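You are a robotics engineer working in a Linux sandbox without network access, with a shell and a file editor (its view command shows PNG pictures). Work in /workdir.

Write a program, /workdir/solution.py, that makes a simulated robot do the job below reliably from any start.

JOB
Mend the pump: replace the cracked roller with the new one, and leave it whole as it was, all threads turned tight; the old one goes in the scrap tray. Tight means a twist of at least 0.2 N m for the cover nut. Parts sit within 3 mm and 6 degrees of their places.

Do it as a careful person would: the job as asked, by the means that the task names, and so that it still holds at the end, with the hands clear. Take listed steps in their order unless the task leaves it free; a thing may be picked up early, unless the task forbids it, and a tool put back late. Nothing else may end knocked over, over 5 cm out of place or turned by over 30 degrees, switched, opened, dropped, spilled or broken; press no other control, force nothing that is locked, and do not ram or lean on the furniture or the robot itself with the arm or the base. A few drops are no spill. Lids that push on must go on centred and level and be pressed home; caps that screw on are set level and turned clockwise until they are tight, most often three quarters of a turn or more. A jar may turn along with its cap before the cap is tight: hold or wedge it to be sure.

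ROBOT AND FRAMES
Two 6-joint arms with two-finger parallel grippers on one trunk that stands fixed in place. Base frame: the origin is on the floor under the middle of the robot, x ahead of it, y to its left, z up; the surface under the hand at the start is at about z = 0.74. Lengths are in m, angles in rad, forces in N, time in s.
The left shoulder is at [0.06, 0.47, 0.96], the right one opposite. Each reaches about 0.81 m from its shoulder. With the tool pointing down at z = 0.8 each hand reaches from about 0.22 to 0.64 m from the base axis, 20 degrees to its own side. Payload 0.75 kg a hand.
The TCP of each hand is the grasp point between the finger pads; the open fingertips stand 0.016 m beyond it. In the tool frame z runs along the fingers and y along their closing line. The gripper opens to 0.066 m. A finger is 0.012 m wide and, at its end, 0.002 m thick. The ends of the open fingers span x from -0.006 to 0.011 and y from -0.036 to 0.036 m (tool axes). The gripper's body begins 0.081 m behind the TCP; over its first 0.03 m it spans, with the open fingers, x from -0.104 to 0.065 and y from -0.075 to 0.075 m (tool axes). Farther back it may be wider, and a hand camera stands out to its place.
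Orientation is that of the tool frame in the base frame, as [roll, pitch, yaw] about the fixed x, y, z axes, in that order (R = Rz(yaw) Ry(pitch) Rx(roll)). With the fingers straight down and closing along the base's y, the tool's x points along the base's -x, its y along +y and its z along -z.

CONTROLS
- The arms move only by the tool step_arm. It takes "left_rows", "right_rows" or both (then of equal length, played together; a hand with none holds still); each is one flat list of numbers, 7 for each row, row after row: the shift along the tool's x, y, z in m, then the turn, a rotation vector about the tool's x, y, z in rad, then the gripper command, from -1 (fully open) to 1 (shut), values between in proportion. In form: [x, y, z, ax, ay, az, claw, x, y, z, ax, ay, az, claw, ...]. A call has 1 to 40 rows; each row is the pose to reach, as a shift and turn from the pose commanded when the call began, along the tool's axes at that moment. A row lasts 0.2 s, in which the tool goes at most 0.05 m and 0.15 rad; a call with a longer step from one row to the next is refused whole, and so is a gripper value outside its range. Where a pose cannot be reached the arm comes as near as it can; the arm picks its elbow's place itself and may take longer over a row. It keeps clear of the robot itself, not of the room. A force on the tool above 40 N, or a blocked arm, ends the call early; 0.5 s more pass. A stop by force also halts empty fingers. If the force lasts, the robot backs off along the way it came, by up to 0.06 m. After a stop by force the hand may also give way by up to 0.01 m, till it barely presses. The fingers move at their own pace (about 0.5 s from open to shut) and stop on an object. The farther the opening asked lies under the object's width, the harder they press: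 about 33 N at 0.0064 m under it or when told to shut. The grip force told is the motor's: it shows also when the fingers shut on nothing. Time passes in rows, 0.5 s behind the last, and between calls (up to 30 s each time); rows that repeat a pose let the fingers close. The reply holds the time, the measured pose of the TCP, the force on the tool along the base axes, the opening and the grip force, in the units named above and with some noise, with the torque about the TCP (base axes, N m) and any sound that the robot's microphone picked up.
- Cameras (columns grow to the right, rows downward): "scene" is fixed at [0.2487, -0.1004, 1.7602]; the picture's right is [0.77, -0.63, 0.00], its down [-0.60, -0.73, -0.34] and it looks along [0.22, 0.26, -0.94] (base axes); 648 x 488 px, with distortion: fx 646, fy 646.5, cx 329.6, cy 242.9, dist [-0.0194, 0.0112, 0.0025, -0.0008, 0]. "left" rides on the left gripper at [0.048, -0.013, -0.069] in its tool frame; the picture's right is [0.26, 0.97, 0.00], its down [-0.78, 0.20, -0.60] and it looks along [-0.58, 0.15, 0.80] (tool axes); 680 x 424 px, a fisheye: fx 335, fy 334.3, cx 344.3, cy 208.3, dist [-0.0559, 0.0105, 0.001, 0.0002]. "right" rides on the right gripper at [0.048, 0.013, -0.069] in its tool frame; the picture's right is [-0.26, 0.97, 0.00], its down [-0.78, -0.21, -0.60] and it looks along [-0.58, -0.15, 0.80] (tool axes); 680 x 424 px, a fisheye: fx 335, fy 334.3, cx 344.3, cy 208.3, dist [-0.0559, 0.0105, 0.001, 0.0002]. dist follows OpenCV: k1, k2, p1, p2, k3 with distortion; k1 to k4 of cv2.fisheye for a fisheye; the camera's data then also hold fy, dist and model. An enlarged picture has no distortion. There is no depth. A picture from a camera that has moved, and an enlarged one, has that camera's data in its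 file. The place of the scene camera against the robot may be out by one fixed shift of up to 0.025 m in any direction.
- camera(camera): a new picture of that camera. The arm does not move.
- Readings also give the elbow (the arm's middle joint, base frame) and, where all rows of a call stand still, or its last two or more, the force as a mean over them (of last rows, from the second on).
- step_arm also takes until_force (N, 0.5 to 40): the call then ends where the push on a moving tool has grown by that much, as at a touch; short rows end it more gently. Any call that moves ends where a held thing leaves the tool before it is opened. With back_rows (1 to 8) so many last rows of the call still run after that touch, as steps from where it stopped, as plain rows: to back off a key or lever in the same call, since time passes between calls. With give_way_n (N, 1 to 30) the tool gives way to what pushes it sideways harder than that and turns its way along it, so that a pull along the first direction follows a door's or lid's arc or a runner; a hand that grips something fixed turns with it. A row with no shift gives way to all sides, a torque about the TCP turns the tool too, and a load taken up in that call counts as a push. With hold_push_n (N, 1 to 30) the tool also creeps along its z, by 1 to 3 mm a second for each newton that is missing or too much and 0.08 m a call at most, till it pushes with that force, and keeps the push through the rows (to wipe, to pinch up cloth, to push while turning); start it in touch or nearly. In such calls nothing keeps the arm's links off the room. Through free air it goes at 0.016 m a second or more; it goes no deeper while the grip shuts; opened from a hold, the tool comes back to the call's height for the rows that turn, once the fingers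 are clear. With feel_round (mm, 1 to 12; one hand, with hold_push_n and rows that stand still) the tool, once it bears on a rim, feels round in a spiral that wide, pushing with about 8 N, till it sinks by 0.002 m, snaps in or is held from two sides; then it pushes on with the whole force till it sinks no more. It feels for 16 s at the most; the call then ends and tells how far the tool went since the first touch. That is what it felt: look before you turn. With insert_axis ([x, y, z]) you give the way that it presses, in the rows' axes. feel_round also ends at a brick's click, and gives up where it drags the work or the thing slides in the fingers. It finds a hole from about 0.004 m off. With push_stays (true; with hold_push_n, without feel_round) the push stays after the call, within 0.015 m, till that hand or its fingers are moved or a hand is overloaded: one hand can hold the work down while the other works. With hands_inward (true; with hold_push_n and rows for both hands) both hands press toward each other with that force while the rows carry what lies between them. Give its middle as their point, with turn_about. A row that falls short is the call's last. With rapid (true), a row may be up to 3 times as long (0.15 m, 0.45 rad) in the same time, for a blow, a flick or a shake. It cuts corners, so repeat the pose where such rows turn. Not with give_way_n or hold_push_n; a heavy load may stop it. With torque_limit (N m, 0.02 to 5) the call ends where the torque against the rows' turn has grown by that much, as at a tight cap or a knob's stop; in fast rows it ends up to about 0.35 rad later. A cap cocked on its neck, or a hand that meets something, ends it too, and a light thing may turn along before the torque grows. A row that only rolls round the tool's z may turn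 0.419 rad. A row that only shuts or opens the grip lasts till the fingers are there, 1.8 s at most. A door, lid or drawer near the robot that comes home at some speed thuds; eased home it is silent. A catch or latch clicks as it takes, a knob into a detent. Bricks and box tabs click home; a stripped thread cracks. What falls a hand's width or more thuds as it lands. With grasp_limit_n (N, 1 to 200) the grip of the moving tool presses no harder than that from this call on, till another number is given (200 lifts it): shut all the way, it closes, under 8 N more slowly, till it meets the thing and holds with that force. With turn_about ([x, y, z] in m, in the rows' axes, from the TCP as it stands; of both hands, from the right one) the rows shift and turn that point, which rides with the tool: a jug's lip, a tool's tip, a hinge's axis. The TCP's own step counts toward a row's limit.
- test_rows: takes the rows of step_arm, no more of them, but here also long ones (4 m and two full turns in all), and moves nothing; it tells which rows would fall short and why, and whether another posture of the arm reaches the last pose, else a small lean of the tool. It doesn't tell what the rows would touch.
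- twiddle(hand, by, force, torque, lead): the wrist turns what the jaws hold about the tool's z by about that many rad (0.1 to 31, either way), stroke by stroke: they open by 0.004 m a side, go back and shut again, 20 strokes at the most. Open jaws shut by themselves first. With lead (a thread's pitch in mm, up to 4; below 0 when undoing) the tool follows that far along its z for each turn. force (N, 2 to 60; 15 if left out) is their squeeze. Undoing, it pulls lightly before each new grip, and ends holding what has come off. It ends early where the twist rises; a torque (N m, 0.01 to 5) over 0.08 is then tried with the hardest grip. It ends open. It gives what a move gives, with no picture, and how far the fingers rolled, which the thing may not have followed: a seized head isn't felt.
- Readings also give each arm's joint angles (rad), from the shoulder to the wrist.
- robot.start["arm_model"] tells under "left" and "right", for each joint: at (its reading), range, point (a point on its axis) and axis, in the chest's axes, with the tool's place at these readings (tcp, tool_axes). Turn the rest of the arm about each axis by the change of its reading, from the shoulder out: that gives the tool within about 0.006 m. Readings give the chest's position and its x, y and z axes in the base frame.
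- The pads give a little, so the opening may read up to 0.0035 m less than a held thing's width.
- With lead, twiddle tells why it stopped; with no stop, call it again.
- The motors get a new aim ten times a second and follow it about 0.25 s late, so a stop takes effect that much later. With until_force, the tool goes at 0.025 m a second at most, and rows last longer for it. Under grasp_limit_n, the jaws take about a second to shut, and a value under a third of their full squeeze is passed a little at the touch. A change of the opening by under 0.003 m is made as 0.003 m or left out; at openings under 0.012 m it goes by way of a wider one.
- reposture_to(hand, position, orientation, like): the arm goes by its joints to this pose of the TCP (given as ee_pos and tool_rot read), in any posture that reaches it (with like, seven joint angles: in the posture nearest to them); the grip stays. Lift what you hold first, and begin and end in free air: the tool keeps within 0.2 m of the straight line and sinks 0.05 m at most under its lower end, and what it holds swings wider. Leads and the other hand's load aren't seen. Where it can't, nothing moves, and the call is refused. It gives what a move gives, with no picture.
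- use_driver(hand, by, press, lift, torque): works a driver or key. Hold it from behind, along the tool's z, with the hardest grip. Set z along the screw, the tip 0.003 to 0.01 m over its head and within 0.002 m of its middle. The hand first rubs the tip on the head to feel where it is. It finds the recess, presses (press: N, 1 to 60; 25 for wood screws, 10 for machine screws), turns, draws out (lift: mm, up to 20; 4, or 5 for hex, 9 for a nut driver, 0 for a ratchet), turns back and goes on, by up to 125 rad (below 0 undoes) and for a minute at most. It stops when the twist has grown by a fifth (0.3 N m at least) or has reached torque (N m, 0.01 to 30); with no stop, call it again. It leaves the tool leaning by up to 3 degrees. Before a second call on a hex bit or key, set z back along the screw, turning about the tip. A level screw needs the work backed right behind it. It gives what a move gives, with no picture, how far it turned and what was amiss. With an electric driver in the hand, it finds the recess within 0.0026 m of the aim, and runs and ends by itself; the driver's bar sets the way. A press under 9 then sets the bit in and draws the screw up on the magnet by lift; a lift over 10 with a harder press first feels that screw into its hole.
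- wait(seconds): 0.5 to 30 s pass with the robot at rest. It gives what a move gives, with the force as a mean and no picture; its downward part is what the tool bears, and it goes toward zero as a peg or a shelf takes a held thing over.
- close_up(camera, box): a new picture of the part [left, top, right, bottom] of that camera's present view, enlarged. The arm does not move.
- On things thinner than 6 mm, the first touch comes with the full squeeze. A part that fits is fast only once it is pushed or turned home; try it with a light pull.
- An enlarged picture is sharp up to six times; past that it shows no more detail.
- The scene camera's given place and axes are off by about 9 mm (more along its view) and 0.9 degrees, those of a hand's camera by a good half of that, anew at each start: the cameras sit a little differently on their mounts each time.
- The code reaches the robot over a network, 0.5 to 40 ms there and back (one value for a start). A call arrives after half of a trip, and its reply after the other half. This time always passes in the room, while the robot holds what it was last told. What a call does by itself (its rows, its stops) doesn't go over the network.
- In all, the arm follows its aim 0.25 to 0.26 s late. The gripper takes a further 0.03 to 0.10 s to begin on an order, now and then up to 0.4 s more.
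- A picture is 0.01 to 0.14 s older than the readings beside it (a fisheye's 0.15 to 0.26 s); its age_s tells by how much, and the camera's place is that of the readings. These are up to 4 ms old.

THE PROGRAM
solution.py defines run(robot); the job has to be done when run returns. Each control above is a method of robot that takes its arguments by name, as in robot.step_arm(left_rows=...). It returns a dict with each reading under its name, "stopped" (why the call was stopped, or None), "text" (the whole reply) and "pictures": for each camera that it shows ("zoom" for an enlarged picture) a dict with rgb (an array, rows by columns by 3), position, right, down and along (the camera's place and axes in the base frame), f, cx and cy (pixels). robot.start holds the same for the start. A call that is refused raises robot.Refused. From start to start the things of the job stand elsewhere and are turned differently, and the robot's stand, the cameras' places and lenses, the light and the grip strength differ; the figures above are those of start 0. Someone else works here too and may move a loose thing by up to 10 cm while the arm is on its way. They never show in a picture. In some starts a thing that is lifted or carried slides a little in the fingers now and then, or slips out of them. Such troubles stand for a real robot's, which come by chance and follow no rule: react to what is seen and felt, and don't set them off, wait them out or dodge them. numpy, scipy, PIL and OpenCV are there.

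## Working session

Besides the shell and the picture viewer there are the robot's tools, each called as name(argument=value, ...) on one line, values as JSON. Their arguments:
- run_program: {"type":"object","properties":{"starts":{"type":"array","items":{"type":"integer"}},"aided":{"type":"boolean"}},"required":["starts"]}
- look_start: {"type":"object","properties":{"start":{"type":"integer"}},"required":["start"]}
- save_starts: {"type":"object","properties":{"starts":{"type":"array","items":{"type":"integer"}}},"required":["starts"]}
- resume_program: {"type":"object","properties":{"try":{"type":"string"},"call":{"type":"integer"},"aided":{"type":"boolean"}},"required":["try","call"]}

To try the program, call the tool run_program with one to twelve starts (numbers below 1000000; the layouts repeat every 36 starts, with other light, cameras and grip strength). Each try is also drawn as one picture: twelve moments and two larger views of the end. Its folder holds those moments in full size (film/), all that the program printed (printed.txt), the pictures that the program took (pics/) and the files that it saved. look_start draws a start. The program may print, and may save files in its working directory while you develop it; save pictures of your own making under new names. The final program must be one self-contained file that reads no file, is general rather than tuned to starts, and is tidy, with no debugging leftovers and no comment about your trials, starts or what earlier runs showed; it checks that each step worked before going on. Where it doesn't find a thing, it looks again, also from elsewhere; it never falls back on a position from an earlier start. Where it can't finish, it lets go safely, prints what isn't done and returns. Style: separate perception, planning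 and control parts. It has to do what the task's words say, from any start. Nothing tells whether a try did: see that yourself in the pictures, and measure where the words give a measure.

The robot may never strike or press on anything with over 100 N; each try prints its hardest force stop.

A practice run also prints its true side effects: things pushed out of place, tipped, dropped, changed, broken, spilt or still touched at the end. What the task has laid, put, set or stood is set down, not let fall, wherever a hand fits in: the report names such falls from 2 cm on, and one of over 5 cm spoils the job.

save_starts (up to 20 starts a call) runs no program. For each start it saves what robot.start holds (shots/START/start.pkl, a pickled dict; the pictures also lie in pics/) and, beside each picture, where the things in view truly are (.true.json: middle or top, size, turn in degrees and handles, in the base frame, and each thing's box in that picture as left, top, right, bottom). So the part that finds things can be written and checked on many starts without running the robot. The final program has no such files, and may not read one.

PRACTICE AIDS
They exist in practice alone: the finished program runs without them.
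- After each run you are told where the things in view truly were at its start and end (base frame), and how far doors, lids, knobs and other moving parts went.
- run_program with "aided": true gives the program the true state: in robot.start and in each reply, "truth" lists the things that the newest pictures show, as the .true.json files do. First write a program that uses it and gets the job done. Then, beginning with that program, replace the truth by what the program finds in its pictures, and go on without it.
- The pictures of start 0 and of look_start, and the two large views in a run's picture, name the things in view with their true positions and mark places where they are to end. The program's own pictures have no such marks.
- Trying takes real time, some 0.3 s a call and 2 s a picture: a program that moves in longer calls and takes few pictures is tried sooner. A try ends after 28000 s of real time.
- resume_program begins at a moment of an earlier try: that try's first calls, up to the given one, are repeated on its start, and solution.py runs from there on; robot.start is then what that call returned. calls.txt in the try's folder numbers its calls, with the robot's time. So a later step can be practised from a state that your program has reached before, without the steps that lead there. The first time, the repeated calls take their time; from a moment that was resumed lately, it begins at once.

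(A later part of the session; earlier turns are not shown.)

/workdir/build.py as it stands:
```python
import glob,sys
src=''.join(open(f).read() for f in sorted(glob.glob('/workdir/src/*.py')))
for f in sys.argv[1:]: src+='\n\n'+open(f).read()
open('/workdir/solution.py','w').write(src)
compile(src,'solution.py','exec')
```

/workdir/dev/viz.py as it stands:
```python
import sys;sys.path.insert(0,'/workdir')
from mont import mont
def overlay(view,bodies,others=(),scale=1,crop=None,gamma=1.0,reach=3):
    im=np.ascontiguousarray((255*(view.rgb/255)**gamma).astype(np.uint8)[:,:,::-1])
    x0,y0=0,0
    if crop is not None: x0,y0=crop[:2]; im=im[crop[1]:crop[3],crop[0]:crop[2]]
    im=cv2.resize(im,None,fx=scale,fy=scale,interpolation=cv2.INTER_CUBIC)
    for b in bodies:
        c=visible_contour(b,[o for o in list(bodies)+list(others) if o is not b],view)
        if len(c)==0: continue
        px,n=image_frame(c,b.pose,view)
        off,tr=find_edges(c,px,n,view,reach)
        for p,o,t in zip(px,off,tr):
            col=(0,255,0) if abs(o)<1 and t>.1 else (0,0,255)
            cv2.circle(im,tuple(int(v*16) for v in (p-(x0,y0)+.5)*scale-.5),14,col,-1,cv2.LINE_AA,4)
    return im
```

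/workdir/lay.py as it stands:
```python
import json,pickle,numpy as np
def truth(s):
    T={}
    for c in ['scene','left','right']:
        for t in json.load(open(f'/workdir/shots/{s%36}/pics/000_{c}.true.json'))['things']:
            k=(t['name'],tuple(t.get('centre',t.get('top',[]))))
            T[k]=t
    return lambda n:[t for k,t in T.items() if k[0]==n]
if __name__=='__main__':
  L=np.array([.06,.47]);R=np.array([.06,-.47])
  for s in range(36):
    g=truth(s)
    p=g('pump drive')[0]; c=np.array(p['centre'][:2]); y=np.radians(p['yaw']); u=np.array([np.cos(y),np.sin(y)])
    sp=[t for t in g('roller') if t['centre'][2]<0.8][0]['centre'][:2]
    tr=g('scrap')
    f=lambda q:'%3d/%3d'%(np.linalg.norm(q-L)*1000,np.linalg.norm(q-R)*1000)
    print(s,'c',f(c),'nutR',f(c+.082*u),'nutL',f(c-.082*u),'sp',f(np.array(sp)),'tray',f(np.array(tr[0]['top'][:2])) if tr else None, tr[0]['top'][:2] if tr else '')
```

```bash
cd /workdir; cat src/i_job.py src/g_arm.py dev/wrap.py
```

```text
# ============================================================================ the job

ATTEMPTS = 5


class Job:
    """The steps of the repair. Each goes by the state of the scene, so it can be tried again."""

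    def __init__(self, robot):
        start = robot.start
        chest = Pose(start["chest position"], np.array(start["chest axes"]).T)
        calibration = Calibration({side: Chain(start["arm_model"][side], chest) for side in ("left", "right")})
        self.scene = Scene(robot, calibration)
        self.left, self.right = (Hand(Arm(robot, side, calibration), self.scene) for side in ("left", "right"))
        self.hand, self.slid = self.left, np.zeros(3)

    def steps(self):
        scene = self.scene
        return [("find the pump, the new roller and the scrap tray", self.survey),
                ("bring the pump within reach", self.draw_pump_near),
                *((f"take off the {part.name}", partial(self.remove, part))
                  for part in (*scene.nuts, scene.cover, scene.cap, scene.plate)),
                ("put the cracked roller in the scrap tray", self.scrap),
                *((f"fit the {part.name}", partial(self.install, part))
                  for part in (scene.spare, scene.plate, scene.cap, scene.cover)),
                *((f"screw on the {nut.name}", partial(self.screw_on, nut)) for nut in scene.nuts[::-1]),
                ("slide the pump back to its place", self.return_pump)]

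    def use(self, hand):
        """Work with this hand from now on; the other one gets out of the way."""
        if hand is not self.hand:
            self.hand.rest()
            self.hand = hand
        return hand

    def survey(self):
        self.right.rest()
        self.left.calibrate()
        self.left.search(self.scene.spare, self.scene.tray, views=3)

    def draw_pump_near(self):
        for _ in range(3):
            shift = self.left.plan.slide_needed()
            if shift is None:
                return
            self.slid += self.left.slide_pump(shift)
        raise Mishap("the pump does not come nearer")

    def return_pump(self):
        if norm(self.slid) > 15 * MM:
            self.slid += self.left.slide_pump(-self.slid)
            self.screw_on(self.scene.nuts[0])

    def remove(self, part):
        hand = self.use(self.left)
        if part.bearer == PUMP:
            if part.kind is NUT:
                hand.unscrew(part)
            hand.take_from_pump(part)
        if part.bearer is hand.arm:
            hand.park(part)
        if part.bearer is None:
            hand.search(part)

    def find_cracked_roller(self):
        hand, scene = self.use(self.left), self.scene
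        for heading in (270, 180, 225):
            hand.close_in(lambda: scene.pump @ Pose(spot(0, 0, 185).p, upright(heading * DEG)), hand.look_at_pump)
            if scene.see_rollers():
                return
        raise Mishap("no roller looks cracked")

    def scrap(self):
        scene, roller = self.scene, self.scene.cracked
        if not roller.seat:
            self.find_cracked_roller()
        if scene.tray.bearer is None:
            self.hand.search(scene.tray)
        if roller.bearer == PUMP:
            self.use(self.left).take_from_pump(roller)
        elif roller.bearer is not self.hand.arm:
            if roller.bearer is None:
                self.hand.search(roller)
            self.pick_with_nearer_hand(roller)
        if self.hand is self.left and not self.left.plan.scrap_pose(roller):
            self.left.park(roller, self.right.plan)
            self.pick_with_nearer_hand(roller)
        self.deliver(roller)

    def pick_with_nearer_hand(self, roller):
        hand = self.use(self.right if self.right.plan.grasp(roller, roller.pose) else self.left)
        if hand.arm.side not in self.scene.calibration.mounts:
            hand.calibrate()
            hand.search(roller, views=2)
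        hand.take_from_bench(roller)

    def deliver(self, roller):
        hand, tray = self.hand, self.scene.tray

        def goal():
            tool = hand.plan.scrap_pose(roller)
            if not tool:
                raise Mishap("the scrap tray is out of reach")
            return tool

        hand.travel(hand.plan.within_reach(goal().raised(90 * MM)))
        hand.look_at(tray)
        hand.set_down(roller, goal())
        roller.bearer = self.scene.tray

    def install(self, part):
        hand = self.use(self.left)
        if part.bearer == PUMP:
            hand.take_from_pump(part)
        elif part.bearer is not hand.arm and not hand.take_from_bench(part):
            hand.park(part)
            hand.take_from_bench(part)
        hand.put_in_pump(part, push=(12 if part.kind is CAP else 6) * MM)
        hand.rise(20 * MM)
        if norm(hand.offset_from_seat(part)) > 2 * MM:
            raise Mishap(f"the {part.name} is not home")

    def screw_on(self, nut):
        hand = self.use(self.left)
        if nut.bearer == PUMP:
            hand.over_seat(nut)
        else:
            if nut.bearer is not hand.arm:
                hand.take_from_bench(nut)
            hand.put_in_pump(nut, above_seat=THREAD)
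        hand.run_down(nut)
        hand.tighten(nut)
        hand.rise(20 * MM)
        if norm(hand.offset_from_seat(nut)) > 1.8 * MM:
            raise Mishap(f"the {nut.name} is not home")

    def recover(self):
        """Get clear after a mishap and see afresh how things stand."""
        hand, scene = self.hand, self.scene
        held = scene.held_by(hand.arm)
        if held:
            hand.arm.set_grip(SHUT, 2)
            if hand.arm.opening < held.kind.width * MM / 2:
                held.bearer = held = None
        if not held:
            hand.arm.let_go(max(hand.arm.opening, 36 * MM))
        hand.search()
        if held:
            hand.park(held)

    def attempt(self, step):
        """Try a step some times; gives the reason why it failed, or None."""
        reason = None
        for _ in range(ATTEMPTS):
            try:
                if reason:
                    self.recover()
                return step()
            except (Mishap, self.scene.robot.Refused) as mishap:
                reason = str(mishap)
                print("Mishap:", reason)
        return reason

    def run(self):
        steps = self.steps()
        for number, (name, step) in enumerate(steps):
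            reason = self.attempt(step)
            if reason:
                print(f"Could not {name}: {reason}. Not done: {'; '.join(name for name, _ in steps[number:])}.")
                self.attempt(self.recover)
                break
        else:
            print("The pump is mended and closed, and the cracked roller is in the scrap tray.")
        self.attempt(self.hand.rest)


def run(robot):
    Job(robot).run()


# ============================================================================ control: one arm

FULL_OPENING = 0.066
SHUT = 0.0
ROLL = np.eye(6)[5]


class Arm:
    """Moves one hand to true poses, making up for the sag and the friction of its joints."""
    FRICTION = np.array([2.0, 10.5, 3.2, 1.0, 0.7, 1.2]) * 1e-3
    CAUTION = np.array([20.0, 20.0, 30.0, 10.0, 15.0, 40.0]) * 1e-3

    def __init__(self, robot, side, calibration):
        self.robot, self.side, self.calibration = robot, side, calibration
        self.chain = calibration.chains[side]
        self.sag, self.ways = np.zeros(6), np.zeros(6)
        self.grip = FULL_OPENING
        self.read(robot.start)
        self.aim = self.q.copy()

    def read(self, reply):
        def value(name):
            return np.array(reply[f"{self.side}_{name}"], float)

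        self.reply = reply
        self.read_pose = Pose(value("ee_pos"), Rotation.from_euler("xyz", value("tool_rot")).as_matrix())
        self.q = self.chain.inverse(self.read_pose, value("joint angles")[self.chain.used])
        self.opening, self.squeeze = float(value("gripper_width")), float(value("gripper_force"))
        self.force, self.torque = value("ft_force"), value("ft_torque")

    @property
    def pose(self):
        return self.calibration.tool(self.side, self.q)

    def joints_for(self, pose, near=None):
        """The joint readings at which the tool truly has this pose."""
        near = self.q if near is None else near
        true = self.chain.inverse(pose, near + self.calibration.joint_errors(self.side, near))
        return true - self.calibration.joint_errors(self.side, true)

    def send(self, aims, grips=None, may_stop=False, **options):
        """Play joint aims as rows and tell whether they ran to the end. After a stop the aim is where the arm rests."""
        origin = self.chain.forward(self.aim)[0].inverse()
        grips = [self.grip] * len(aims) if grips is None else grips
        rows = []
        for aim, grip in zip(aims, grips):
            step = origin @ self.chain.forward(aim)[0]
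            rows += [*step.p, *rotvec(step.R), np.clip(1 - 2 * grip / FULL_OPENING, -1, 1)]
        reply = self.robot.step_arm(**{f"{self.side}_rows": [round(float(x), 6) for x in rows]}, **options)
        self.read(reply)
        stopped = reply["stopped"] or ("out of reach" if "out of reach" in reply["text"] else None)
        self.aim, self.grip = (self.q if stopped else aims[-1]).copy(), grips[-1]
        if stopped and not may_stop:
            raise Mishap(stopped)
        return not stopped

    def line(self, target, step):
        """Joint readings along a straight line to the target, eased in and out.

        The wrist rolls the way that stays inside its range.
        """
        start, q = self.pose, self.q
        tilt = rotvec(swing(start.axis, target.axis))
        tilted = Pose(target.p, rot(tilt) @ start.R)
        roll = wrap(self.joints_for(target)[5]) - self.joints_for(tilted)[5]
        count = max(1, math.ceil(max(norm(target.p - start.p) / step, math.hypot(norm(tilt), roll) / 0.13)))
        weights = np.ones(count) if count < 3 else np.concatenate([[0.5], np.ones(count - 1), [0.5]])
        path = []
        for part in np.cumsum(weights) / weights.sum():
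            q = self.joints_for(Pose(start.p + part * (target.p - start.p), rot(part * tilt) @ start.R), q)
            path.append(q + part * roll * ROLL)
        return path

    def against_friction(self, path):
        """Aims that lead each joint by its friction the way that it has to go."""
        turning_point, aims = self.q, []
        for q in path:
            ahead = (q - turning_point) * self.ways > 0
            going = ahead | (np.abs(q - turning_point) > 0.7e-3)
            self.ways = np.where(going, np.sign(q - turning_point), self.ways)
            turning_point = np.where(going, q, turning_point)
            aims.append(q + self.sag + self.ways * self.FRICTION)
        return aims

    def follow(self, path, rest=1, free=True):
        """Go along a path; in free air, learn the sag from where the joints come to rest."""
        aims = self.against_friction(path)
        lead = difference(self.chain.forward(aims[0])[0], self.chain.forward(self.aim)[0])
        count = math.ceil(max(norm(lead[:3]) / 0.04, norm(lead[3:]) / 0.14, 1))
        aims = [*np.linspace(self.aim, aims[0], count + 1)[1:-1], *aims, *aims[-1:] * rest]
        for first in range(0, len(aims), 40):
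            self.send(aims[first:first + 40])
        if free and rest:
            self.sag = np.clip(self.aim - self.q - self.ways * self.FRICTION, -0.05, 0.05)

    def move(self, target, step=0.03, rest=2, free=True):
        self.follow(self.line(target, step), rest, free)

    def settle(self, target, within=0.6 * MM, height=1.5 * MM, tries=6):
        """Go to a pose and correct till the readings agree with it."""
        change = difference(target, self.pose)
        if norm(change[:3]) > 5 * MM or norm(change[3:]) > 2 * DEG:
            self.move(target, 0.012)
        scale = 1 / np.array([within, within, height, 0.8 * DEG, 0.8 * DEG, 0.8 * DEG])
        for _ in range(tries):
            miss = difference(target, self.pose) * scale
            if max(norm(miss[:2]), abs(miss[2]), norm(miss[3:])) < 1:
                return
            slopes = self.chain.forward(self.q)[1] * scale[:, None]
            change = np.linalg.solve(slopes.T @ slopes + np.diag(self.CAUTION ** -2), slopes.T @ miss)
            self.follow([self.q + 0.85 * change])
        if norm(difference(target, self.pose)[:3]) > 4 * MM:
            raise Mishap("the hand does not get to its place")

    def slack(self):
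        """The aim at which no joint pushes either way."""
        self.ways = np.zeros(6)
        return self.q + self.sag

    def set_grip(self, opening, rows=1):
        self.send([self.aim] * rows, [opening] * rows)

    def let_go(self, opening):
        """Take the strain off, then open."""
        self.send([self.slack()] * 4, [self.grip] * 2 + [opening] * 2, may_stop=True)
        if self.opening < opening - 3 * MM:
            self.set_grip(opening, 3)
import pickle,time,traceback,io,os
np.set_printoptions(precision=1,suppress=True,linewidth=200)
LOGF=None;DEV=dict(job=None,n=0,truth=None,depth=0,sends=[])
def log(*a):
    global LOGF
    LOGF=LOGF or open('log.txt','w')
    print(' '*DEV['depth']+' '.join(map(str,a)),file=LOGF,flush=True)
KINDS={k:v for k,v in list(globals().items()) if isinstance(v,Kind)}
CLASSES={k:v for k,v in list(globals().items()) if isinstance(v,type) and v.__module__==Pose.__module__}
class Pk(pickle.Pickler):
    def persistent_id(s,o):
        if o is DEV.get('robot'): return 'robot'
        if isinstance(o,View): return 'none'
        if isinstance(o,dict) and 'text' in o and 'time_s' in o: return 'reply'
        if isinstance(o,Kind): return [k for k,v in KINDS.items() if v is o][0]
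        if isinstance(o,type) and CLASSES.get(o.__name__) is o: return o.__name__
class Un(pickle.Unpickler):
    def persistent_load(s,k): return {'robot':DEV.get('robot'),'none':None,'reply':{'time_s':0}}.get(k) if k in('robot','none','reply') else globals()[k]
def _red(s,o):
    if CLASSES.get(type(o).__name__) is type(o) and not isinstance(o,(Kind,View)):
        import copyreg
        return copyreg._reconstructor,(type(o),object,None),o.__dict__
    return NotImplemented
Pk.reducer_override=_red
def dumps(o):
    b=io.BytesIO();Pk(b).dump(o);return b.getvalue()
def loads(b): return Un(io.BytesIO(b)).load()
def nm(a):
    if isinstance(a,Part): return a.name
    if isinstance(a,Pose): return str(a.p*1000)
    if isinstance(a,np.ndarray): return str(a*1000)
    if isinstance(a,float): return '%.4f'%a
    if isinstance(a,(int,str,bool,np.bool_)) or a is None: return str(a)
    return '.'
def now(): return max(h.arm.reply['time_s'] for h in (DEV['job'].left,DEV['job'].right))
def true_pump():
    p=[a for a in DEV['truth'] or [] if a['name']=='pump drive']
    if p: DEV['tp']=Pose(p[0]['centre'][:2]+[.75],rot_z(p[0]['yaw']*DEG))
    return DEV.get('tp')
def truth_of(part):
    sc=DEV['job'].scene
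    if not DEV['truth'] or not true_pump() or part.bearer is None or not sc.pump or isinstance(part.bearer,Part): return ''
    n={'cover':'pump cover','new roller':'roller'}.get(part.name,'cover nut' if part.kind is NUT else part.name)
    c=[a for a in DEV['truth'] if a['name']==n and 'centre' in a]
    if not c: return ''
    e=sc.pump.inverse()@sc.pose_of(part);T=DEV['tp'].inverse()
    a=min(c,key=lambda a:norm(T(a['centre'])-e.p));p=T(a['centre'])-UP*a['size'][2]/2
    return 'TRUE %s y%d t%d | est %s y%d t%.1f'%((p*1000).round(0),wrap(a['yaw']*DEG-DEV['tp'].yaw)/DEG,a['tilt'],e.p*1000,e.yaw/DEG,angle_between(e.axis,UP)/DEG)
def traced(cls,names,result=False):
    for n in names.split():
        def make(f,n):
            def g(s,*a,**k):
                if not result: log('>',n,*map(nm,a),'t=%.0f'%now())
                DEV['depth']+=1;t=time.process_time()
                try: r=f(s,*a,**k)
                finally: DEV['depth']-=1
                if result: log('=',n,*map(nm,a),'->',nm(r),*(['cpu %.1f'%(time.process_time()-t)] if time.process_time()-t>2 else []),*([truth_of(a[0])] if a and isinstance(a[0],Part) else []))
                return r
            return g
        setattr(cls,n,make(getattr(cls,n),n))
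_fit=fit_body
def fit_body(body,*a,**k):
    f=_fit(body,*a,**k);DEV.setdefault('fits',[]).append(f);return f
def fitinfo(f,change=True): return '%.2f/%d'%(f.share,f.count)+(' d%s %s'%(f.change[:3]*1000,f.change[3:]/DEG) if change else '')
_fp=Scene.fit_part
def _fit_part(s,*a):
    DEV['fits']=[];r=_fp(s,*a);log('. fit',a[0].name,fitinfo(max(DEV['fits'],key=lambda f:f.count)));return r
Scene.fit_part=_fit_part
_look=Scene.look
def _l(s,arm,aside=None):
    DEV['n']+=1;DEV['fits']=[];before=dumps((DEV['job'],aside,arm))
    r=_look(s,arm,aside);DEV['truth']=arm.reply.get('truth',DEV['truth'])
    pic=dict(arm.reply['pictures'][arm.side]);pic['rgb']=cv2.imencode('.png',np.asarray(pic['rgb'],np.uint8))[1]
    if DEV.get('record',True): pickle.dump(dict(job=before,reply={**arm.reply,'pictures':{arm.side:pic}}),open('look%03d.pkl'%DEV['n'],'wb'))
    log('# look',DEV['n'],r,len(DEV['fits']),*[fitinfo(max(DEV['fits'],key=lambda f:f.count))] if DEV['fits'] else []);return r
Scene.look=_l
_send=Arm.send
def _s(s,aims,*a,**k):
    try: return _send(s,aims,*a,**k)
    finally:
        r=s.reply;DEV['sends'].append((s.side,r['time_s'],s.aim,s.q,s.force,s.torque,s.sag,s.ways,s.opening));DEV['truth']=r.get('truth',DEV['truth'])
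        if r['stopped'] or r.get('heard') or 'out of reach' in r['text']: log('! t=%.1f'%r['time_s'],r['stopped'],r.get('heard'),'out of reach' in r['text'],'w %.1f'%(s.opening*1000),'F',s.force)
Arm.send=_s
_settle=Arm.settle
def _st(s,T,*a,**k):
    t=s.reply['time_s']
    try: return _settle(s,T,*a,**k)
    finally:
        d=difference(s.pose,T)
        if norm(d[:2])>k.get('within',.6*MM) or DEV.get('all'): log('~ settle %.0fs'%(s.reply['time_s']-t),d[:3]*1000,d[3:]/DEG)
Arm.settle=_st
_move=Arm.move
def _mv(s,T,step=.03,rest=2,free=True):
    _move(s,T,step,rest,free)
    if step<=.003: log('v off',(s.pose.p-T.p)*1000,'z %.1f'%((s.pose.p[2]-DEV['job'].scene.pump.p[2])*1000),'F',s.force,'w %.1f'%(s.opening*1000))
Arm.move=_mv
traced(Hand,'search take_from_pump take_from_bench set_down park put_in_pump unscrew run_down tighten slide_pump draw_off')
traced(Hand,'wring nut_height offset_from_seat hold lower',True)
traced(Scene,'see_on_bench see_in_hand see_rollers',True)
traced(Planner,'parking slide_needed scrap_pose',True)
_sm=Scene.see_mount
def _m(s,arm):
    r=_sm(s,arm);log('mount %.2f'%r[0]);return r
Scene.see_mount=_m
_steps=Job.steps
def _stp(s):
    def mk(i,name,f):
        def g():
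            open('step%02d.pkl'%i,'wb').write(dumps(s)) if not os.path.exists('step%02d.pkl'%i) else 0
            log('STEP',i,name,'t=%.1f'%now())
            try: return f()
            except Exception as e: log('MISHAP',repr(e),'t=%.0f'%now());raise
        return name,g
    return [mk(i,*x) for i,x in enumerate(_steps(s))][DEV.get('first',0):DEV.get('last',99)]
Job.steps=_stp
def run(robot):
    DEV['robot']=robot;DEV['truth']=robot.start.get('truth')
    try:
        if DEV.get('resume'):
            job=loads(open('/workdir/runs/%s/step%02d.pkl'%(DEV['resume'],DEV['first']),'rb').read())
            for h in (job.left,job.right): h.arm.read(robot.start)
        else: job=Job(robot)
        DEV['job']=job;job.run();log('END t=%.0f'%now())
    except Exception: log(traceback.format_exc());print('CRASH')
    pickle.dump(DEV['sends'],open('sends.pkl','wb'))
```

```bash
cd /workdir; cat src/e_scene.py src/f_plan.py
```

```text
# ============================================================================ perception: what lies where

PUMP, BENCH = "pump", "bench"
PADS = np.array([0.0, 0.0, 9 * MM])


class Mishap(Exception):
    """A step did not go as planned."""


@dataclass(eq=False)
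class Part:
    """A loose thing, with its pose in the frame of its bearer: the pump, the bench, an arm or None (unknown).

    seat is its place in the pump, entry the height at which it meets its pin or stud on the way
    there, and heading the side of it, in its own frame, on which the hand's camera is to be.
    """
    name: str
    kind: Kind
    seat: Pose = None
    entry: float = 0.0
    heading: float = 270 * DEG
    bearer: object = None
    pose: Pose = None

    def fitted(self):
        self.bearer, self.pose = PUMP, self.seat
        return self


def spot(x, y, z):
    return Pose(np.array([x, y, z]) * MM)


def rounds(doubt, view, point):
    """Search ranges for a fit, from wide enough for this doubt down to two pixels."""
    pixels = 3 * math.sqrt(np.linalg.eigvalsh(doubt[:3, :3]).max()) * view.focal[0] / norm(point - view.pose.p)
    first = float(np.clip(pixels, 8, 22))
    return (first, *np.geomspace(first, 2, 4 + int(first / 6)), 2)


class Scene:
    """What is known of the pump, its parts and the bare board. The see_ methods read the newest picture."""

    def __init__(self, robot, calibration):
        self.robot, self.calibration = robot, calibration
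        self.arm = self.view = self.pump = None
        self.floor = np.zeros(GRID.shape[:2], np.float32)
        self.nuts = [Part(f"{name} cover nut", NUT, spot(side * STUD_X, 0, 100), STUD_TOP * MM, math.pi).fitted()
                     for name, side in (("left", -1), ("right", 1))]
        self.cover = Part("cover", COVER, spot(0, 0, 95), STUD_TOP * MM, math.pi).fitted()
        self.cap = Part("shaft cap", CAP, spot(0, 0, 133), SHAFT_TOP * MM).fitted()
        self.plate = Part("roller plate", PLATE, spot(0, 0, 112), SHAFT_TOP * MM).fitted()
        self.spare = Part("new roller", ROLLER, entry=PIN_TOP * MM)
        self.cracked = Part("cracked roller", CRACKED_ROLLER, entry=PIN_TOP * MM)
        self.tray = Part("scrap tray", TRAY)
        self.parts = [*self.nuts, self.cover, self.cap, self.plate, self.spare, self.cracked, self.tray]

    @property
    def level(self):
        return self.calibration.pump().p[2]

    @property
    def pump_height(self):
        return max([SHAFT_TOP * MM] + [part.pose.p[2] + part.kind.height * MM
                                       for part in self.parts if part.bearer == PUMP])

    def frame(self, bearer):
        return self.pump if bearer == PUMP else Pose() if bearer == BENCH else bearer.pose

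    def pose_of(self, part):
        return self.frame(part.bearer) @ part.pose

    def put(self, part, bearer, pose):
        part.bearer, part.pose = bearer, self.frame(bearer).inverse() @ pose

    def held_by(self, arm):
        return next((part for part in self.parts if part.bearer is arm), None)

    def pump_solids(self, but=None):
        return DRIVE.solids + [prism.moved(*part.pose.p / MM) for part in self.parts for prism in part.kind.prisms
                               if part.bearer == PUMP and part is not but]

    def loose_bodies(self, bearers, but=None):
        return [Body(part.kind.solids, self.pose_of(part)) for part in self.parts
                if part.bearer in bearers and part is not but]

    def fingers(self):
        return Body(finger_hulls(self.arm.opening), self.arm.pose)

    def hiders(self, but=None):
        pump = [Body(self.pump_solids(but), self.pump)] if self.pump else []
        return [self.fingers(), *pump, *self.loose_bodies((BENCH, self.arm), but)]

    def see_mount(self, arm):
        """Find how the camera sits on the hand; tells how well the fingertips showed."""
        reply = self.robot.close_up(camera=arm.side, box=[180, 40, 510, 370])
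        arm.read(reply)
        picture = reply["pictures"]["zoom"]
        mount, fit = fit_mount([View(picture, arm.read_pose.inverse() @ camera_pose(picture))], arm.opening)
        return fit.share, mount

    def look(self, arm, aside=None):
        """Take a picture and tell whether the pump shows in it. aside is a part whose place in it is in doubt."""
        reply = self.robot.camera(camera=arm.side)
        arm.read(reply)
        self.arm, self.view = arm, View(reply["pictures"][arm.side], self.calibration.camera(arm.side, arm.q))
        seen = self.see_pump(aside)
        if self.pump:
            votes = Chart(self.view, self.level, self.hiders()).layer("board", 0)
            near = np.linalg.norm(GRID - self.view.pose.p[:2], axis=2) < 1.3 * (self.view.pose.p[2] - self.level)
            self.floor = np.where(near & (np.abs(votes) > 0.5), votes, self.floor)
        return seen

    def see_pump(self, aside):
        """Fit the pump where it stood; if it is not there, wherever its colours show."""
        calibration = self.calibration
        state, doubt = calibration.state, calibration.doubt
        for shift, turn, pose in self.pump_guesses():
            calibration.doubt_pump(shift, turn, pose)
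            if self.fit_pump(aside):
                return True
            calibration.state, calibration.doubt = state, doubt
        return False

    def pump_guesses(self):
        if self.pump:
            yield 0.7 * MM, 0.5 * DEG, None
            yield 5 * MM, 3 * DEG, None
        yaw = self.pump.yaw if self.pump else -math.pi / 2
        chart = Chart(self.view, self.level, [self.fingers(), *self.loose_bodies((self.arm,))])
        for score, pose in chart.match(DRIVE, count=2):
            if score > 0.25:
                yield 15 * MM, 6 * DEG, Pose(pose.p, rot_z(yaw + wrap(pose.yaw - yaw, math.pi)))

    def fit_pump(self, aside):
        arm, view, guess = self.arm, self.view, self.calibration.pump()
        pivot = guess((0, 0, 0.1))
        slopes, doubt = self.calibration.expectation(arm.side, arm.q, pivot)
        others = [self.fingers(), *self.loose_bodies((BENCH, arm))]
        if aside and aside.bearer == PUMP:
            others.append(Body(aside.kind.solids, guess @ aside.pose))
        fit = fit_body(Body(self.pump_solids(aside), guess), others, [view], doubt, pivot, rounds(doubt, view, pivot))
        if fit.share < 0.68 or fit.count < 70 or fit.change @ np.linalg.solve(doubt, fit.change) > 35:
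            return False
        self.calibration.learn(slopes, doubt, fit)
        seen = view.pose.inverse() @ fit.pose
        view.pose = self.calibration.camera(arm.side, arm.q)
        self.pump = view.pose @ seen
        return True

    def fit_part(self, part, pose, doubt, pivot):
        """The pose at which the part shows near this one, or None."""
        symmetry = part.kind.symmetry
        turns = np.arange(-5, 5) * symmetry / 10 if 0 < symmetry < math.pi and part.bearer == BENCH else [0]
        hiders, reaches = self.hiders(part), rounds(doubt, self.view, pivot)
        fit = max((fit_body(Body(part.kind.solids, pose.spun(turn)), hiders, [self.view], doubt, pivot, reaches)
                   for turn in turns), key=lambda fit: fit.count)
        return fit.pose if fit.share > 0.6 and fit.count >= 20 else None

    def see_on_bench(self, part):
        """Measure the place of a thing that stands on the board; if it has been moved, search the picture."""
        if part.bearer == BENCH and self.see_standing(part, part.pose):
            return True
        last = part.pose if part.bearer == BENCH else None
        chart = Chart(self.view, self.level, self.hiders(part))
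        for score, pose in chart.match(part.kind, self.board() - 1.0, count=5):
            if last and part.kind.symmetry:
                pose = pose.spun(last.yaw + wrap(pose.yaw - last.yaw, part.kind.symmetry) - pose.yaw)
            if score > 0.4 and self.see_standing(part, pose):
                return True
        return False

    def see_standing(self, part, pose):
        top = pose((0, 0, part.kind.height * MM))
        slack = 1.5 * MM + 0.015 * norm(top - self.view.pose.p)
        doubt = spread(np.array([slack, slack, 1.2 * MM]), np.array([0.3, 0.3, 4]) * DEG)
        found = self.fit_part(part, Pose([*pose.p[:2], self.level], rot_z(pose.yaw)), doubt, top)
        if found:
            self.put(part, BENCH, found)
        return bool(found)

    def see_in_hand(self, part):
        """Measure how a thing sits in the fingers."""
        tool = self.arm.pose
        doubt = spread(np.array([1.5, 0.5, 1.5]) * MM, np.array([0.7, 2, 1.2]) * DEG, tool.R)
        found = self.fit_part(part, self.pose_of(part), doubt, tool(PADS))
        if found:
            self.put(part, self.arm, found)
        return bool(found)

    def see_on_pump(self, part):
        """How far a part lies from its seat, along the pump's axes; None if it does not show there."""
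        pose = self.pose_of(part)
        doubt = spread(np.array([0.8, 0.8, 2.5]) * MM, np.array([0.7, 0.7, 2]) * DEG)
        found = self.fit_part(part, pose, doubt, pose((0, 0, part.kind.height * MM)))
        return found and self.pump.inverse()(found.p) - part.seat.p

    def see_rollers(self):
        """Find how the rotor stands and which of its rollers is the worn, brown one."""
        chart = Chart(self.view, self.level, [self.fingers()])
        face = np.column_stack([circle(7.5, 12), np.full(12, 112)])

        def likeness(turn):
            return np.mean([chart.vote(tint, self.pump((face + (*pin, 0)) * MM @ rot_z(turn).T))
                            for tint, pin in zip(("brown", "light", "light"), PINS)])

        turn = max(np.arange(-180, 180, 3) * DEG, key=likeness)
        if likeness(turn) < 0.4:
            return False
        kinds = (CRACKED_ROLLER, ROLLER, ROLLER)
        rotor = [solid.moved(*pin, 82) for kind, pin in zip(kinds, PINS) for solid in kind.solids]
        fit = fit_body(Body(rotor, self.pump @ Pose().spun(turn)), [self.fingers(), Body(DRIVE.solids, self.pump)],
                       [self.view], spread(0.5 * MM, np.array([0.1, 0.1, 6]) * DEG), self.pump((0, 0, 0.112)),
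                       (12, 8, 5, 3, 2, 2))
        if fit.share < 0.6:
            return False
        rotor = Pose().spun((self.pump.inverse() @ fit.pose).yaw)
        self.cracked.seat, *sound = (rotor @ spot(*pin, 82) for pin in PINS)
        self.spare.seat = self.cracked.fitted().seat
        self.parts += [Part("roller", ROLLER, seat).fitted() for seat in sound]
        self.plate.seat = self.plate.seat.spun(wrap(rotor.yaw, PLATE.symmetry))
        return True

    def board(self):
        """The cells of the grid that lie on the board."""
        bare = ndimage.binary_opening(self.floor > 0, iterations=3)
        labels, count = ndimage.label(bare)
        sizes = ndimage.sum(bare, labels, np.arange(count + 1))
        cells = np.argwhere(sizes[labels] > 0.1 * sizes.max())[:, ::-1].astype(np.int32)
        board = np.zeros(bare.shape, np.uint8)
        if len(cells):
            cv2.fillConvexPoly(board, cv2.convexHull(cells), 1)
        return board > 0


# ============================================================================ planning

SPARE_REACH = 15 * MM
HOVER = 40 * MM
STROKE = 60 * DEG
VIEWPOINTS = {
    "left": [(0.27, 0.17, 180), (0.42, 0.40, 90), (0.27, 0.02, 180), (0.27, 0.36, 180), (0.48, 0.22, 90),
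             (0.42, 0.14, -90)],
    "right": [(0.27, -0.02, 180), (0.42, -0.12, -90), (0.27, -0.15, 180)],
}
REST = {"left": Pose((0.30, 0.42, 1.08), upright(math.pi)), "right": Pose((0.30, -0.35, 1.08), upright(math.pi))}
ROTOR = Prism("steel", 29, 82, PIN_TOP)
CLUTTER_HEIGHT = 75 * MM


def clearance(points, bodies):
    """How far each point is from the nearest body, taking these as solid down to the board."""
    least = np.full(len(points), np.inf)
    for body in bodies:
        local = body.pose.inverse()(points) / MM
        for solid in body.solids:
            if isinstance(solid, Prism):
                aside, above = solid.distance(local), local[:, 2] - solid.top
                gap = np.where((aside > 0) & (above > 0), np.hypot(aside, above), np.maximum(aside, above))
                least = np.minimum(least, gap * MM)
    return least


def at_cells(values, points):
    """The values of a map of the bench under these points."""
    cells = np.clip(np.round((points[:, :2] - GRID[0, 0]) / CELL).astype(int), 0, np.array(values.shape) - 1)
    return values[cells[:, 0], cells[:, 1]]


def grip_pose(part, pose, heading, lean=0.0):
    """The tool's pose for holding a part that stands at pose; the hand leans about its closing line."""
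    tool = Pose(pose((0, 0, part.kind.grip_level * MM)), upright(heading))
    return tool.turned(tool.R[:, 1] * lean, tool(PADS))


def wide_enough(part):
    return (part.kind.width + 12) * MM


class Planner:
    """Chooses poses and ways for one arm from what is known of the scene."""

    def __init__(self, arm, scene):
        self.arm, self.scene = arm, scene

    def viewpoints(self):
        return [self.within_reach(Pose((x, y, 1.05), upright(heading * DEG)))
                for x, y, heading in VIEWPOINTS[self.arm.side]]

    def inward(self, point):
        """The heading from a point to the shoulder."""
        x, y, _ = self.arm.chain.shoulder - point
        return math.atan2(y, x)

    def leaning_out(self, pose, angle):
        return pose.turned(rot_z(self.inward(pose.p)) @ (0, angle, 0), pose.p)

    def within_reach(self, pose):
        """The same place, with the hand leaning as far as it must to get there."""
        poses = (self.leaning_out(pose, lean * DEG) for lean in range(45))
        return next((pose for pose in poses if self.arm.chain.spare_reach(pose) > SPARE_REACH), pose)

    def reaches(self, pose, spare=SPARE_REACH):
        if self.arm.chain.spare_reach(pose) < spare:
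            return False
        q = wrap(self.arm.joints_for(pose, self.arm.q + wrap(pose.yaw - self.arm.pose.yaw) * ROLL))
        low, high = self.arm.chain.range.T
        margin = np.array([0.1, 0.08, 0.1, 0.1, 0.1, 0.3])
        return bool(np.all((q > low + margin) & (q < high - margin)))

    def obstacles(self, but=None):
        scene = self.scene
        return [Body([*scene.pump_solids(but), ROTOR], scene.pump), *scene.loose_bodies((BENCH,), but)]

    def hand_room(self, tool, opening, obstacles, board):
        """The least gap between the hand and the things, less what the hand may be off at that point."""
        local = hand_points(opening)
        points = tool(local)
        height = points[:, 2] - self.scene.level
        over_clutter = ~at_cells(board, points) & (local[:, 2] < -0.06)
        gaps = np.minimum(clearance(points, obstacles), np.where(over_clutter, height - CLUTTER_HEIGHT, 10 * height))
        return float(np.min(gaps - 0.04 * np.linalg.norm(local, axis=1)))

    def route(self, target):
        """Up over everything, across and straight down."""
        start, scene = self.arm.pose, self.scene
        if norm((target.p - start.p)[:2]) < 15 * MM and norm(difference(target, start)[3:]) < 12 * DEG:
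            return [target]
        held = scene.held_by(self.arm)
        hang = max(18 * MM, held.pose.p[2] + 0.1 * held.kind.radius * MM) if held else 18 * MM
        level = scene.level + scene.pump_height + 22 * MM + hang
        return [self.within_reach(pose.raised(level - pose.p[2])) for pose in (start, target)
                if pose.p[2] < level] + [target]

    def seat_grip(self, part):
        """The tool's pose for a part in the pump."""
        pose = self.scene.pump @ (part.pose if part.bearer == PUMP else part.seat)
        heading = pose.yaw + part.heading
        return grip_pose(part, pose, heading + math.pi * (abs(wrap(heading - self.inward(pose.p))) > 125 * DEG))

    def seated(self, part):
        """The pose in which the held part is to sit in the pump, turned so that the hand has its usual heading."""
        seat = self.scene.pump @ part.seat
        turn = wrap(self.seat_grip(part).yaw - (seat @ part.pose.inverse()).yaw)
        symmetry = part.kind.symmetry
        return seat.spun(round(turn / symmetry) * symmetry if symmetry else turn)

    def grasp(self, part, pose, most_lean=24 * DEG, obstacles=None):
        """The best way to take a thing that stands on the board at this pose, or None."""
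        obstacles, board = obstacles or self.obstacles(part), self.scene.board()
        symmetry = part.kind.symmetry
        if symmetry:
            first = pose.yaw + part.heading
            turns = wrap(np.arange(0, 2 * math.pi - 0.01, symmetry))
        else:
            first, turns = self.inward(pose.p), np.arange(-150, 151, 6) * DEG
        leans = [lean for lean in np.arange(-24, 25, 4) * DEG if abs(lean) <= most_lean + 1e-6]
        best, least = None, np.inf
        for cost, turn, lean in sorted((0.1 * abs(turn) + 5 * abs(lean), turn, lean) for turn in turns for lean in leans):
            tool = grip_pose(part, pose, first + turn, lean)
            if cost < least and self.arm.chain.spare_reach(tool) > SPARE_REACH:
                room = self.hand_room(tool, wide_enough(part), obstacles, board)
                cost += 60 * max(0.0, 8 * MM - room)
                if room > 1 * MM and cost < least and self.reaches(tool):
                    best, least = tool, cost
        return best

    def bare_places(self, part, obstacles, gap, radius):
        """Poses on the bare board where a thing has this gap to its neighbours, nearest to the pump first."""
        scene = self.scene
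        room = ndimage.distance_transform_edt((scene.floor > 0) & scene.board()) * CELL
        skin = np.vstack([prism.skin()[::4] for prism in part.kind.prisms]) * (MM, MM, 0)
        places = np.column_stack([GRID[::3, ::3].reshape(-1, 2), np.full(room[::3, ::3].size, scene.level)])
        far = np.linalg.norm((places - self.arm.chain.shoulder)[:, :2], axis=1)
        places = places[(far > 0.24) & (far < radius) & (at_cells(room, places) > 20 * MM)
                        & (clearance(places, obstacles) > gap + 10 * MM)]
        heading = part.pose.inverse().yaw if part.bearer is self.arm else part.heading
        for place in places[np.argsort(np.linalg.norm(places - scene.pump.p, axis=1))]:
            for turn in sorted(np.arange(-135, 136, 22.5) * DEG, key=abs):
                pose = Pose(place, rot_z(self.inward(place) + turn - heading))
                if at_cells(room, pose(skin)).min() > 7 * MM and clearance(pose(skin), obstacles).min() > gap:
                    yield pose
                elif part.kind is not COVER:
                    break

    def parking(self, part, taker=None):
        """Where to set a part down so that this arm can take it again, or the other arm's planner, the taker."""
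        scene, board = self.scene, self.scene.board()
        obstacles = self.obstacles(part)
        if scene.cover.bearer == PUMP and part is not scene.cover:
            obstacles.append(Body(COVER.solids, self.parking(scene.cover)))
        grip = part.pose.inverse() if part.bearer is self.arm else grip_pose(part, Pose(), part.heading)
        for gap, room, radius in ((24, 8, 0.53), (16, 5, 0.56), (10, 2, 0.63)):
            for pose in self.bare_places(part, obstacles, gap * MM, radius):
                tool = self.within_reach(pose @ grip) if taker else pose @ grip
                if (self.arm.chain.spare_reach(tool) > SPARE_REACH
                        and angle_between(tool.axis, (pose @ grip).axis) < 12 * DEG
                        and (not taker or taker.arm.chain.spare_reach(taker.leaning_out(pose @ grip, 15 * DEG)) > 0)
                        and self.hand_room(tool, wide_enough(part), obstacles, board) > room * MM
                        and self.reaches(tool) and self.leaves_way(part, pose, obstacles, taker or self)):
                    return tool @ grip.inverse()
        raise Mishap(f"there is no room to set down the {part.name}")

    def leaves_way(self, part, pose, obstacles, taker):
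        """Whether a part set down here can be taken again, and the new roller as well."""
        spare = self.scene.spare
        if not taker.grasp(part, pose, 0 if taker is self else 24 * DEG, obstacles):
            return False
        if spare.bearer != BENCH or part is spare:
            return True
        return clearance(spare.pose.p[None], [Body(part.kind.solids, pose)])[0] > (35 + 0.5 * part.kind.height) * MM

    def scrap_pose(self, part):
        """The tool's pose that has the held thing on the tray's floor, or None if that is out of reach."""
        tray, obstacles, board = self.scene.tray.pose, self.obstacles(self.scene.tray), self.scene.board()
        grip, options = part.pose.inverse(), []
        for x, y in ((0, 0), (20, 0), (-20, 0), *mirrored((15, 10))):
            place = tray(np.array([x, y, TRAY_FLOOR]) * MM)
            for turn in np.arange(-120, 121, 30) * DEG:
                plumb = Pose(place, rot_z(self.inward(place) + turn - grip.yaw)) @ grip
                tool = self.within_reach(plumb)
                tilt = angle_between((tool @ part.pose).axis, UP)
                foot = (tool @ part.pose).p - UP * part.kind.radius * MM * math.sin(tilt)
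                tool = tool.shifted((place - foot) * (0.5, 0.5, 1))
                if tilt < 32 * DEG and self.reaches(tool, SPARE_REACH / 2):
                    room = self.hand_room(tool, wide_enough(part), obstacles, board)
                    options.append((tilt + 0.05 * abs(turn) + 0.003 * math.hypot(x, y) - 40 * min(room, 8 * MM),
                                    room, tool))
        options = [option for option in options if option[1] > 1 * MM]
        return min(options, key=lambda option: option[0])[2] if options else None

    def slide_needed(self):
        """The shift of the pump, mostly along its length, that brings the far nut well within reach; None if it is."""
        scene, chain = self.scene, self.arm.chain
        grip = self.seat_grip(scene.nuts[1]).raised(8 * MM)
        if chain.spare_reach(grip) > SPARE_REACH:
            return None
        inside = ndimage.distance_transform_edt(scene.board()) * CELL
        rim = scene.pump(DRIVE.solids[0].skin() * (MM, MM, 0))
        options = []
        for turn in np.arange(-45, 46, 15) * DEG:
            shifts = np.outer(np.arange(5, 100) * MM, rot_z(turn) @ -scene.pump.R[:, 0])
            shift = next((s for s in shifts if chain.spare_reach(grip.shifted(s)) > SPARE_REACH + 9 * MM), shifts[-1])
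            overhang = np.mean(at_cells(inside, rim + shift) < 3 * MM)
            crowding = max(0.0, 25 * MM - clearance(rim + shift, scene.loose_bodies((BENCH,))).min())
            options.append((norm(shift) + 0.03 * abs(turn) + 0.5 * overhang + 3 * crowding, shift))
        return min(options, key=lambda option: option[0])[1]
```

```bash
cd /workdir; python3 build.py dev/wrap.py; wc -l solution.py; python3 -c "import solution"; cat dev/off.py
```

```text
1993 solution.py
import glob,pickle,sys,os
for _f in sorted(glob.glob('/workdir/src/*.py'))+['/workdir/dev/viz.py','/workdir/dev/wrap.py']:
    exec(compile(open(_f).read(),_f,'exec'))
from lay import truth
LOGF=sys.stdout;DEV['record']=False
class Fake:
    Refused=KeyError
    def __init__(s,reply): s.start=s.reply=reply
    def camera(s,camera): return s.reply
def at_start(s):
    st=pickle.load(open(f'/workdir/shots/{s}/start.pkl','rb'));DEV['robot']=Fake(st);j=DEV['job']=Job(DEV['robot']);return j,st
def replay(run,n,look=True):
    d=pickle.load(open(glob.glob('/workdir/runs/%s*/look%03d.pkl'%(run,n))[0],'rb'));r=d['reply']
    for p in r['pictures'].values(): p['rgb']=cv2.imdecode(p['rgb'],-1)
    DEV['robot']=Fake(r);j,aside,arm=loads(d['job']);DEV['job']=j
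    if look: j.scene.look(arm,aside)
    return j,j.scene
def show(sc,scale=1,crop=None):
    H=sc.hiders();return overlay(sc.view,H[1:],H[:1],scale,crop)
```

run_program(starts=[2,0,4], aided=true)

```text
start 2: the program ran to its end; ended at 9 s after 4 calls; force stops 0; side effects: none; picture: runs/023_start2/film.png
truly, at the start (base frame, m): pump drive middle [0.445, 0.219, 0.821], turned -100.0 degrees; roller middle [0.292, 0.298, 0.765], turned 85.0 degrees; roller middle [0.454, 0.195, 0.847], turned -100.0 degrees; roller plate middle [0.445, 0.219, 0.872], turned -100.0 degrees; pump cover middle [0.445, 0.219, 0.884], turned -100.0 degrees; shaft cap middle [0.445, 0.219, 0.891], turned -100.0 degrees; cover nut middle [0.459, 0.299, 0.858], turned -100.0 degrees; cover nut middle [0.432, 0.138, 0.858], turned -100.0 degrees; cracked roller middle [0.421, 0.223, 0.847], turned -100.0 degrees; scrap top [0.489, -0.024, 0.754], turned -87.0 degrees; sample label middle [0.436, -0.185, 0.815], turned -90.0 degrees; scrap tray middle [0.489, -0.024, 0.763], turned -87.0 degrees; blue kit board middle [0.379, 0.201, 0.745], turned -87.0 degrees; label feeder middle [0.471, -0.185, 0.777], turned -90.0 degrees; brown mailer left inner wall middle [0.315, -0.281, 0.741], turned to 0.0 degrees (shut 90.0, open 0.0)
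truly, at the end (base frame, m): pump drive middle [0.445, 0.219, 0.821], turned -100.0 degrees; roller middle [0.292, 0.298, 0.765], turned 85.0 degrees; roller middle [0.454, 0.195, 0.847], turned -100.0 degrees; roller plate middle [0.445, 0.219, 0.872], turned -100.0 degrees; pump cover middle [0.445, 0.219, 0.884], turned -100.0 degrees; shaft cap middle [0.445, 0.219, 0.891], turned -100.0 degrees; cover nut middle [0.459, 0.299, 0.858], turned -100.0 degrees; cover nut middle [0.432, 0.138, 0.858], turned -100.0 degrees; cracked roller middle [0.421, 0.223, 0.847], turned -100.0 degrees; scrap top [0.489, -0.024, 0.754], turned -87.0 degrees; blue kit board middle [0.379, 0.201, 0.745], turned -87.0 degrees; brown mailer left outer wall middle [0.315, -0.35, 0.741], turned to 0.0 degrees (shut 90.0, open 0.0); sample label middle [0.436, -0.185, 0.815], turned -90.0 degrees; brown mailer left wall top middle [0.315, -0.315, 0.741], turned to 0.0 degrees (shut 90.0, open 0.0); brown mailer left inner wall middle [0.315, -0.281, 0.741], turned to 0.0 degrees (shut 90.0, open 0.0); brown mailer left front ear middle [0.218, -0.355, 0.741], turned to -0.0 degrees (shut 90.0, open 0.0)
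truly, parts that move: brown mailer left inner wall turns from 90 (shut) to 0 (open) degrees: 0 at the start, 0 to 0 on the way, 0 at the end; brown mailer left outer wall turns from 90 (shut) to 0 (open) degrees: 0 at the start, 0 to 0 on the way, 0 at the end; brown mailer left wall top turns from 90 (shut) to 0 (open) degrees: 0 at the start, 0 to 0 on the way, 0 at the end; brown mailer left front ear turns from 90 (shut) to 0 (open) degrees: -0 at the start, -0 to -0 on the way, -0 at the end; brown mailer left back ear turns from 90 (shut) to 0 (open) degrees: 0 at the start, 0 to 0 on the way, 0 at the end
CRASH

start 0: the program ran to its end; ended at 7 s after 4 calls; force stops 0; side effects: none; picture: runs/023_start0/film.png
truly, at the start (base frame, m): pump drive middle [0.398, 0.117, 0.821], turned -95.0 degrees; roller middle [0.555, 0.234, 0.765], turned 161.0 degrees; roller middle [0.409, 0.094, 0.847], turned -95.0 degrees; roller plate middle [0.398, 0.117, 0.872], turned -95.0 degrees; pump cover middle [0.398, 0.117, 0.884], turned -95.0 degrees; shaft cap middle [0.398, 0.117, 0.891], turned -95.0 degrees; cover nut middle [0.406, 0.198, 0.858], turned -95.0 degrees; cover nut middle [0.391, 0.035, 0.858], turned -95.0 degrees; cracked roller middle [0.373, 0.119, 0.847], turned -95.0 degrees; scrap top [0.528, -0.071, 0.754], turned -92.0 degrees; blue kit board middle [0.435, 0.162, 0.745], turned -92.0 degrees; sample label middle [0.536, -0.235, 0.815], turned -90.0 degrees; scrap tray middle [0.528, -0.071, 0.763], turned -92.0 degrees; brown mailer left inner wall middle [0.415, -0.331, 0.741], turned to 0.0 degrees (shut 90.0, open 0.0); label feeder middle [0.571, -0.235, 0.777], turned -90.0 degrees
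truly, at the end (base frame, m): pump drive middle [0.398, 0.117, 0.821], turned -95.0 degrees; roller middle [0.555, 0.234, 0.765], turned 161.0 degrees; roller middle [0.409, 0.094, 0.847], turned -95.0 degrees; roller middle [0.413, 0.137, 0.847], turned -95.0 degrees; roller plate middle [0.398, 0.117, 0.872], turned -95.0 degrees; pump cover middle [0.398, 0.117, 0.884], turned -95.0 degrees; shaft cap middle [0.398, 0.117, 0.891], turned -95.0 degrees; cover nut middle [0.406, 0.198, 0.858], turned -95.0 degrees; cover nut middle [0.391, 0.035, 0.858], turned -95.0 degrees; cracked roller middle [0.373, 0.119, 0.847], turned -95.0 degrees; scrap top [0.528, -0.071, 0.754], turned -92.0 degrees; brown mailer left front ear middle [0.318, -0.405, 0.741], turned to -0.0 degrees (shut 90.0, open 0.0); blue kit board middle [0.435, 0.162, 0.745], turned -92.0 degrees; brown mailer left inner wall middle [0.415, -0.331, 0.741], turned to 0.0 degrees (shut 90.0, open 0.0); brown mailer left wall top middle [0.415, -0.365, 0.741], turned to 0.0 degrees (shut 90.0, open 0.0); brown mailer left outer wall middle [0.415, -0.4, 0.741], turned to 0.0 degrees (shut 90.0, open 0.0)
truly, parts that move: brown mailer left inner wall turns from 90 (shut) to 0 (open) degrees: 0 at the start, 0 to 0 on the way, 0 at the end; brown mailer left front ear turns from 90 (shut) to 0 (open) degrees: -0 at the start, -0 to -0 on the way, -0 at the end; brown mailer left wall top turns from 90 (shut) to 0 (open) degrees: 0 at the start, 0 to 0 on the way, 0 at the end; brown mailer left outer wall turns from 90 (shut) to 0 (open) degrees: 0 at the start, 0 to 0 on the way, 0 at the end
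CRASH

start 4: the program ran to its end; ended at 9 s after 4 calls; force stops 0; side effects: none; picture: runs/023_start4/film.png
truly, at the start (base frame, m): pump drive middle [0.37, 0.197, 0.821], turned -99.0 degrees; roller middle [0.337, 0.4, 0.765], turned -132.0 degrees; roller middle [0.379, 0.174, 0.847], turned -99.0 degrees; roller middle [0.385, 0.216, 0.847], turned -99.0 degrees; roller plate middle [0.37, 0.197, 0.872], turned -99.0 degrees; pump cover middle [0.37, 0.197, 0.884], turned -99.0 degrees; shaft cap middle [0.37, 0.197, 0.891], turned -99.0 degrees; cover nut middle [0.382, 0.278, 0.858], turned -99.0 degrees; cover nut middle [0.357, 0.116, 0.858], turned -99.0 degrees; cracked roller middle [0.345, 0.201, 0.847], turned -99.0 degrees; scrap top [0.512, -0.025, 0.754], turned -92.0 degrees; sample label middle [0.436, -0.185, 0.815], turned -90.0 degrees; blue kit board middle [0.42, 0.209, 0.745], turned -92.0 degrees; label feeder middle [0.471, -0.185, 0.777], turned -90.0 degrees; scrap tray middle [0.512, -0.025, 0.763], turned -92.0 degrees; brown mailer left inner wall middle [0.315, -0.281, 0.741], turned to 0.0 degrees (shut 90.0, open 0.0)
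truly, at the end (base frame, m): pump drive middle [0.37, 0.197, 0.821], turned -99.0 degrees; roller middle [0.337, 0.4, 0.765], turned -132.0 degrees; roller middle [0.379, 0.174, 0.847], turned -99.0 degrees; roller middle [0.385, 0.216, 0.847], turned -99.0 degrees; roller plate middle [0.37, 0.197, 0.872], turned -99.0 degrees; pump cover middle [0.37, 0.197, 0.884], turned -99.0 degrees; shaft cap middle [0.37, 0.197, 0.891], turned -99.0 degrees; cover nut middle [0.382, 0.278, 0.858], turned -99.0 degrees; cover nut middle [0.357, 0.116, 0.858], turned -99.0 degrees; cracked roller middle [0.345, 0.201, 0.847], turned -99.0 degrees; scrap top [0.512, -0.025, 0.754], turned -92.0 degrees; brown mailer left outer wall middle [0.315, -0.35, 0.741], turned to 0.0 degrees (shut 90.0, open 0.0); blue kit board middle [0.42, 0.209, 0.745], turned -92.0 degrees; brown mailer left wall top middle [0.315, -0.315, 0.741], turned to 0.0 degrees (shut 90.0, open 0.0); sample label middle [0.436, -0.185, 0.815], turned -90.0 degrees; brown mailer left inner wall middle [0.315, -0.281, 0.741], turned to 0.0 degrees (shut 90.0, open 0.0)
truly, parts that move: brown mailer left inner wall turns from 90 (shut) to 0 (open) degrees: 0 at the start, 0 to 0 on the way, 0 at the end; brown mailer left outer wall turns from 90 (shut) to 0 (open) degrees: 0 at the start, 0 to 0 on the way, 0 at the end; brown mailer left wall top turns from 90 (shut) to 0 (open) degrees: 0 at the start, 0 to 0 on the way, 0 at the end
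CRASH
```

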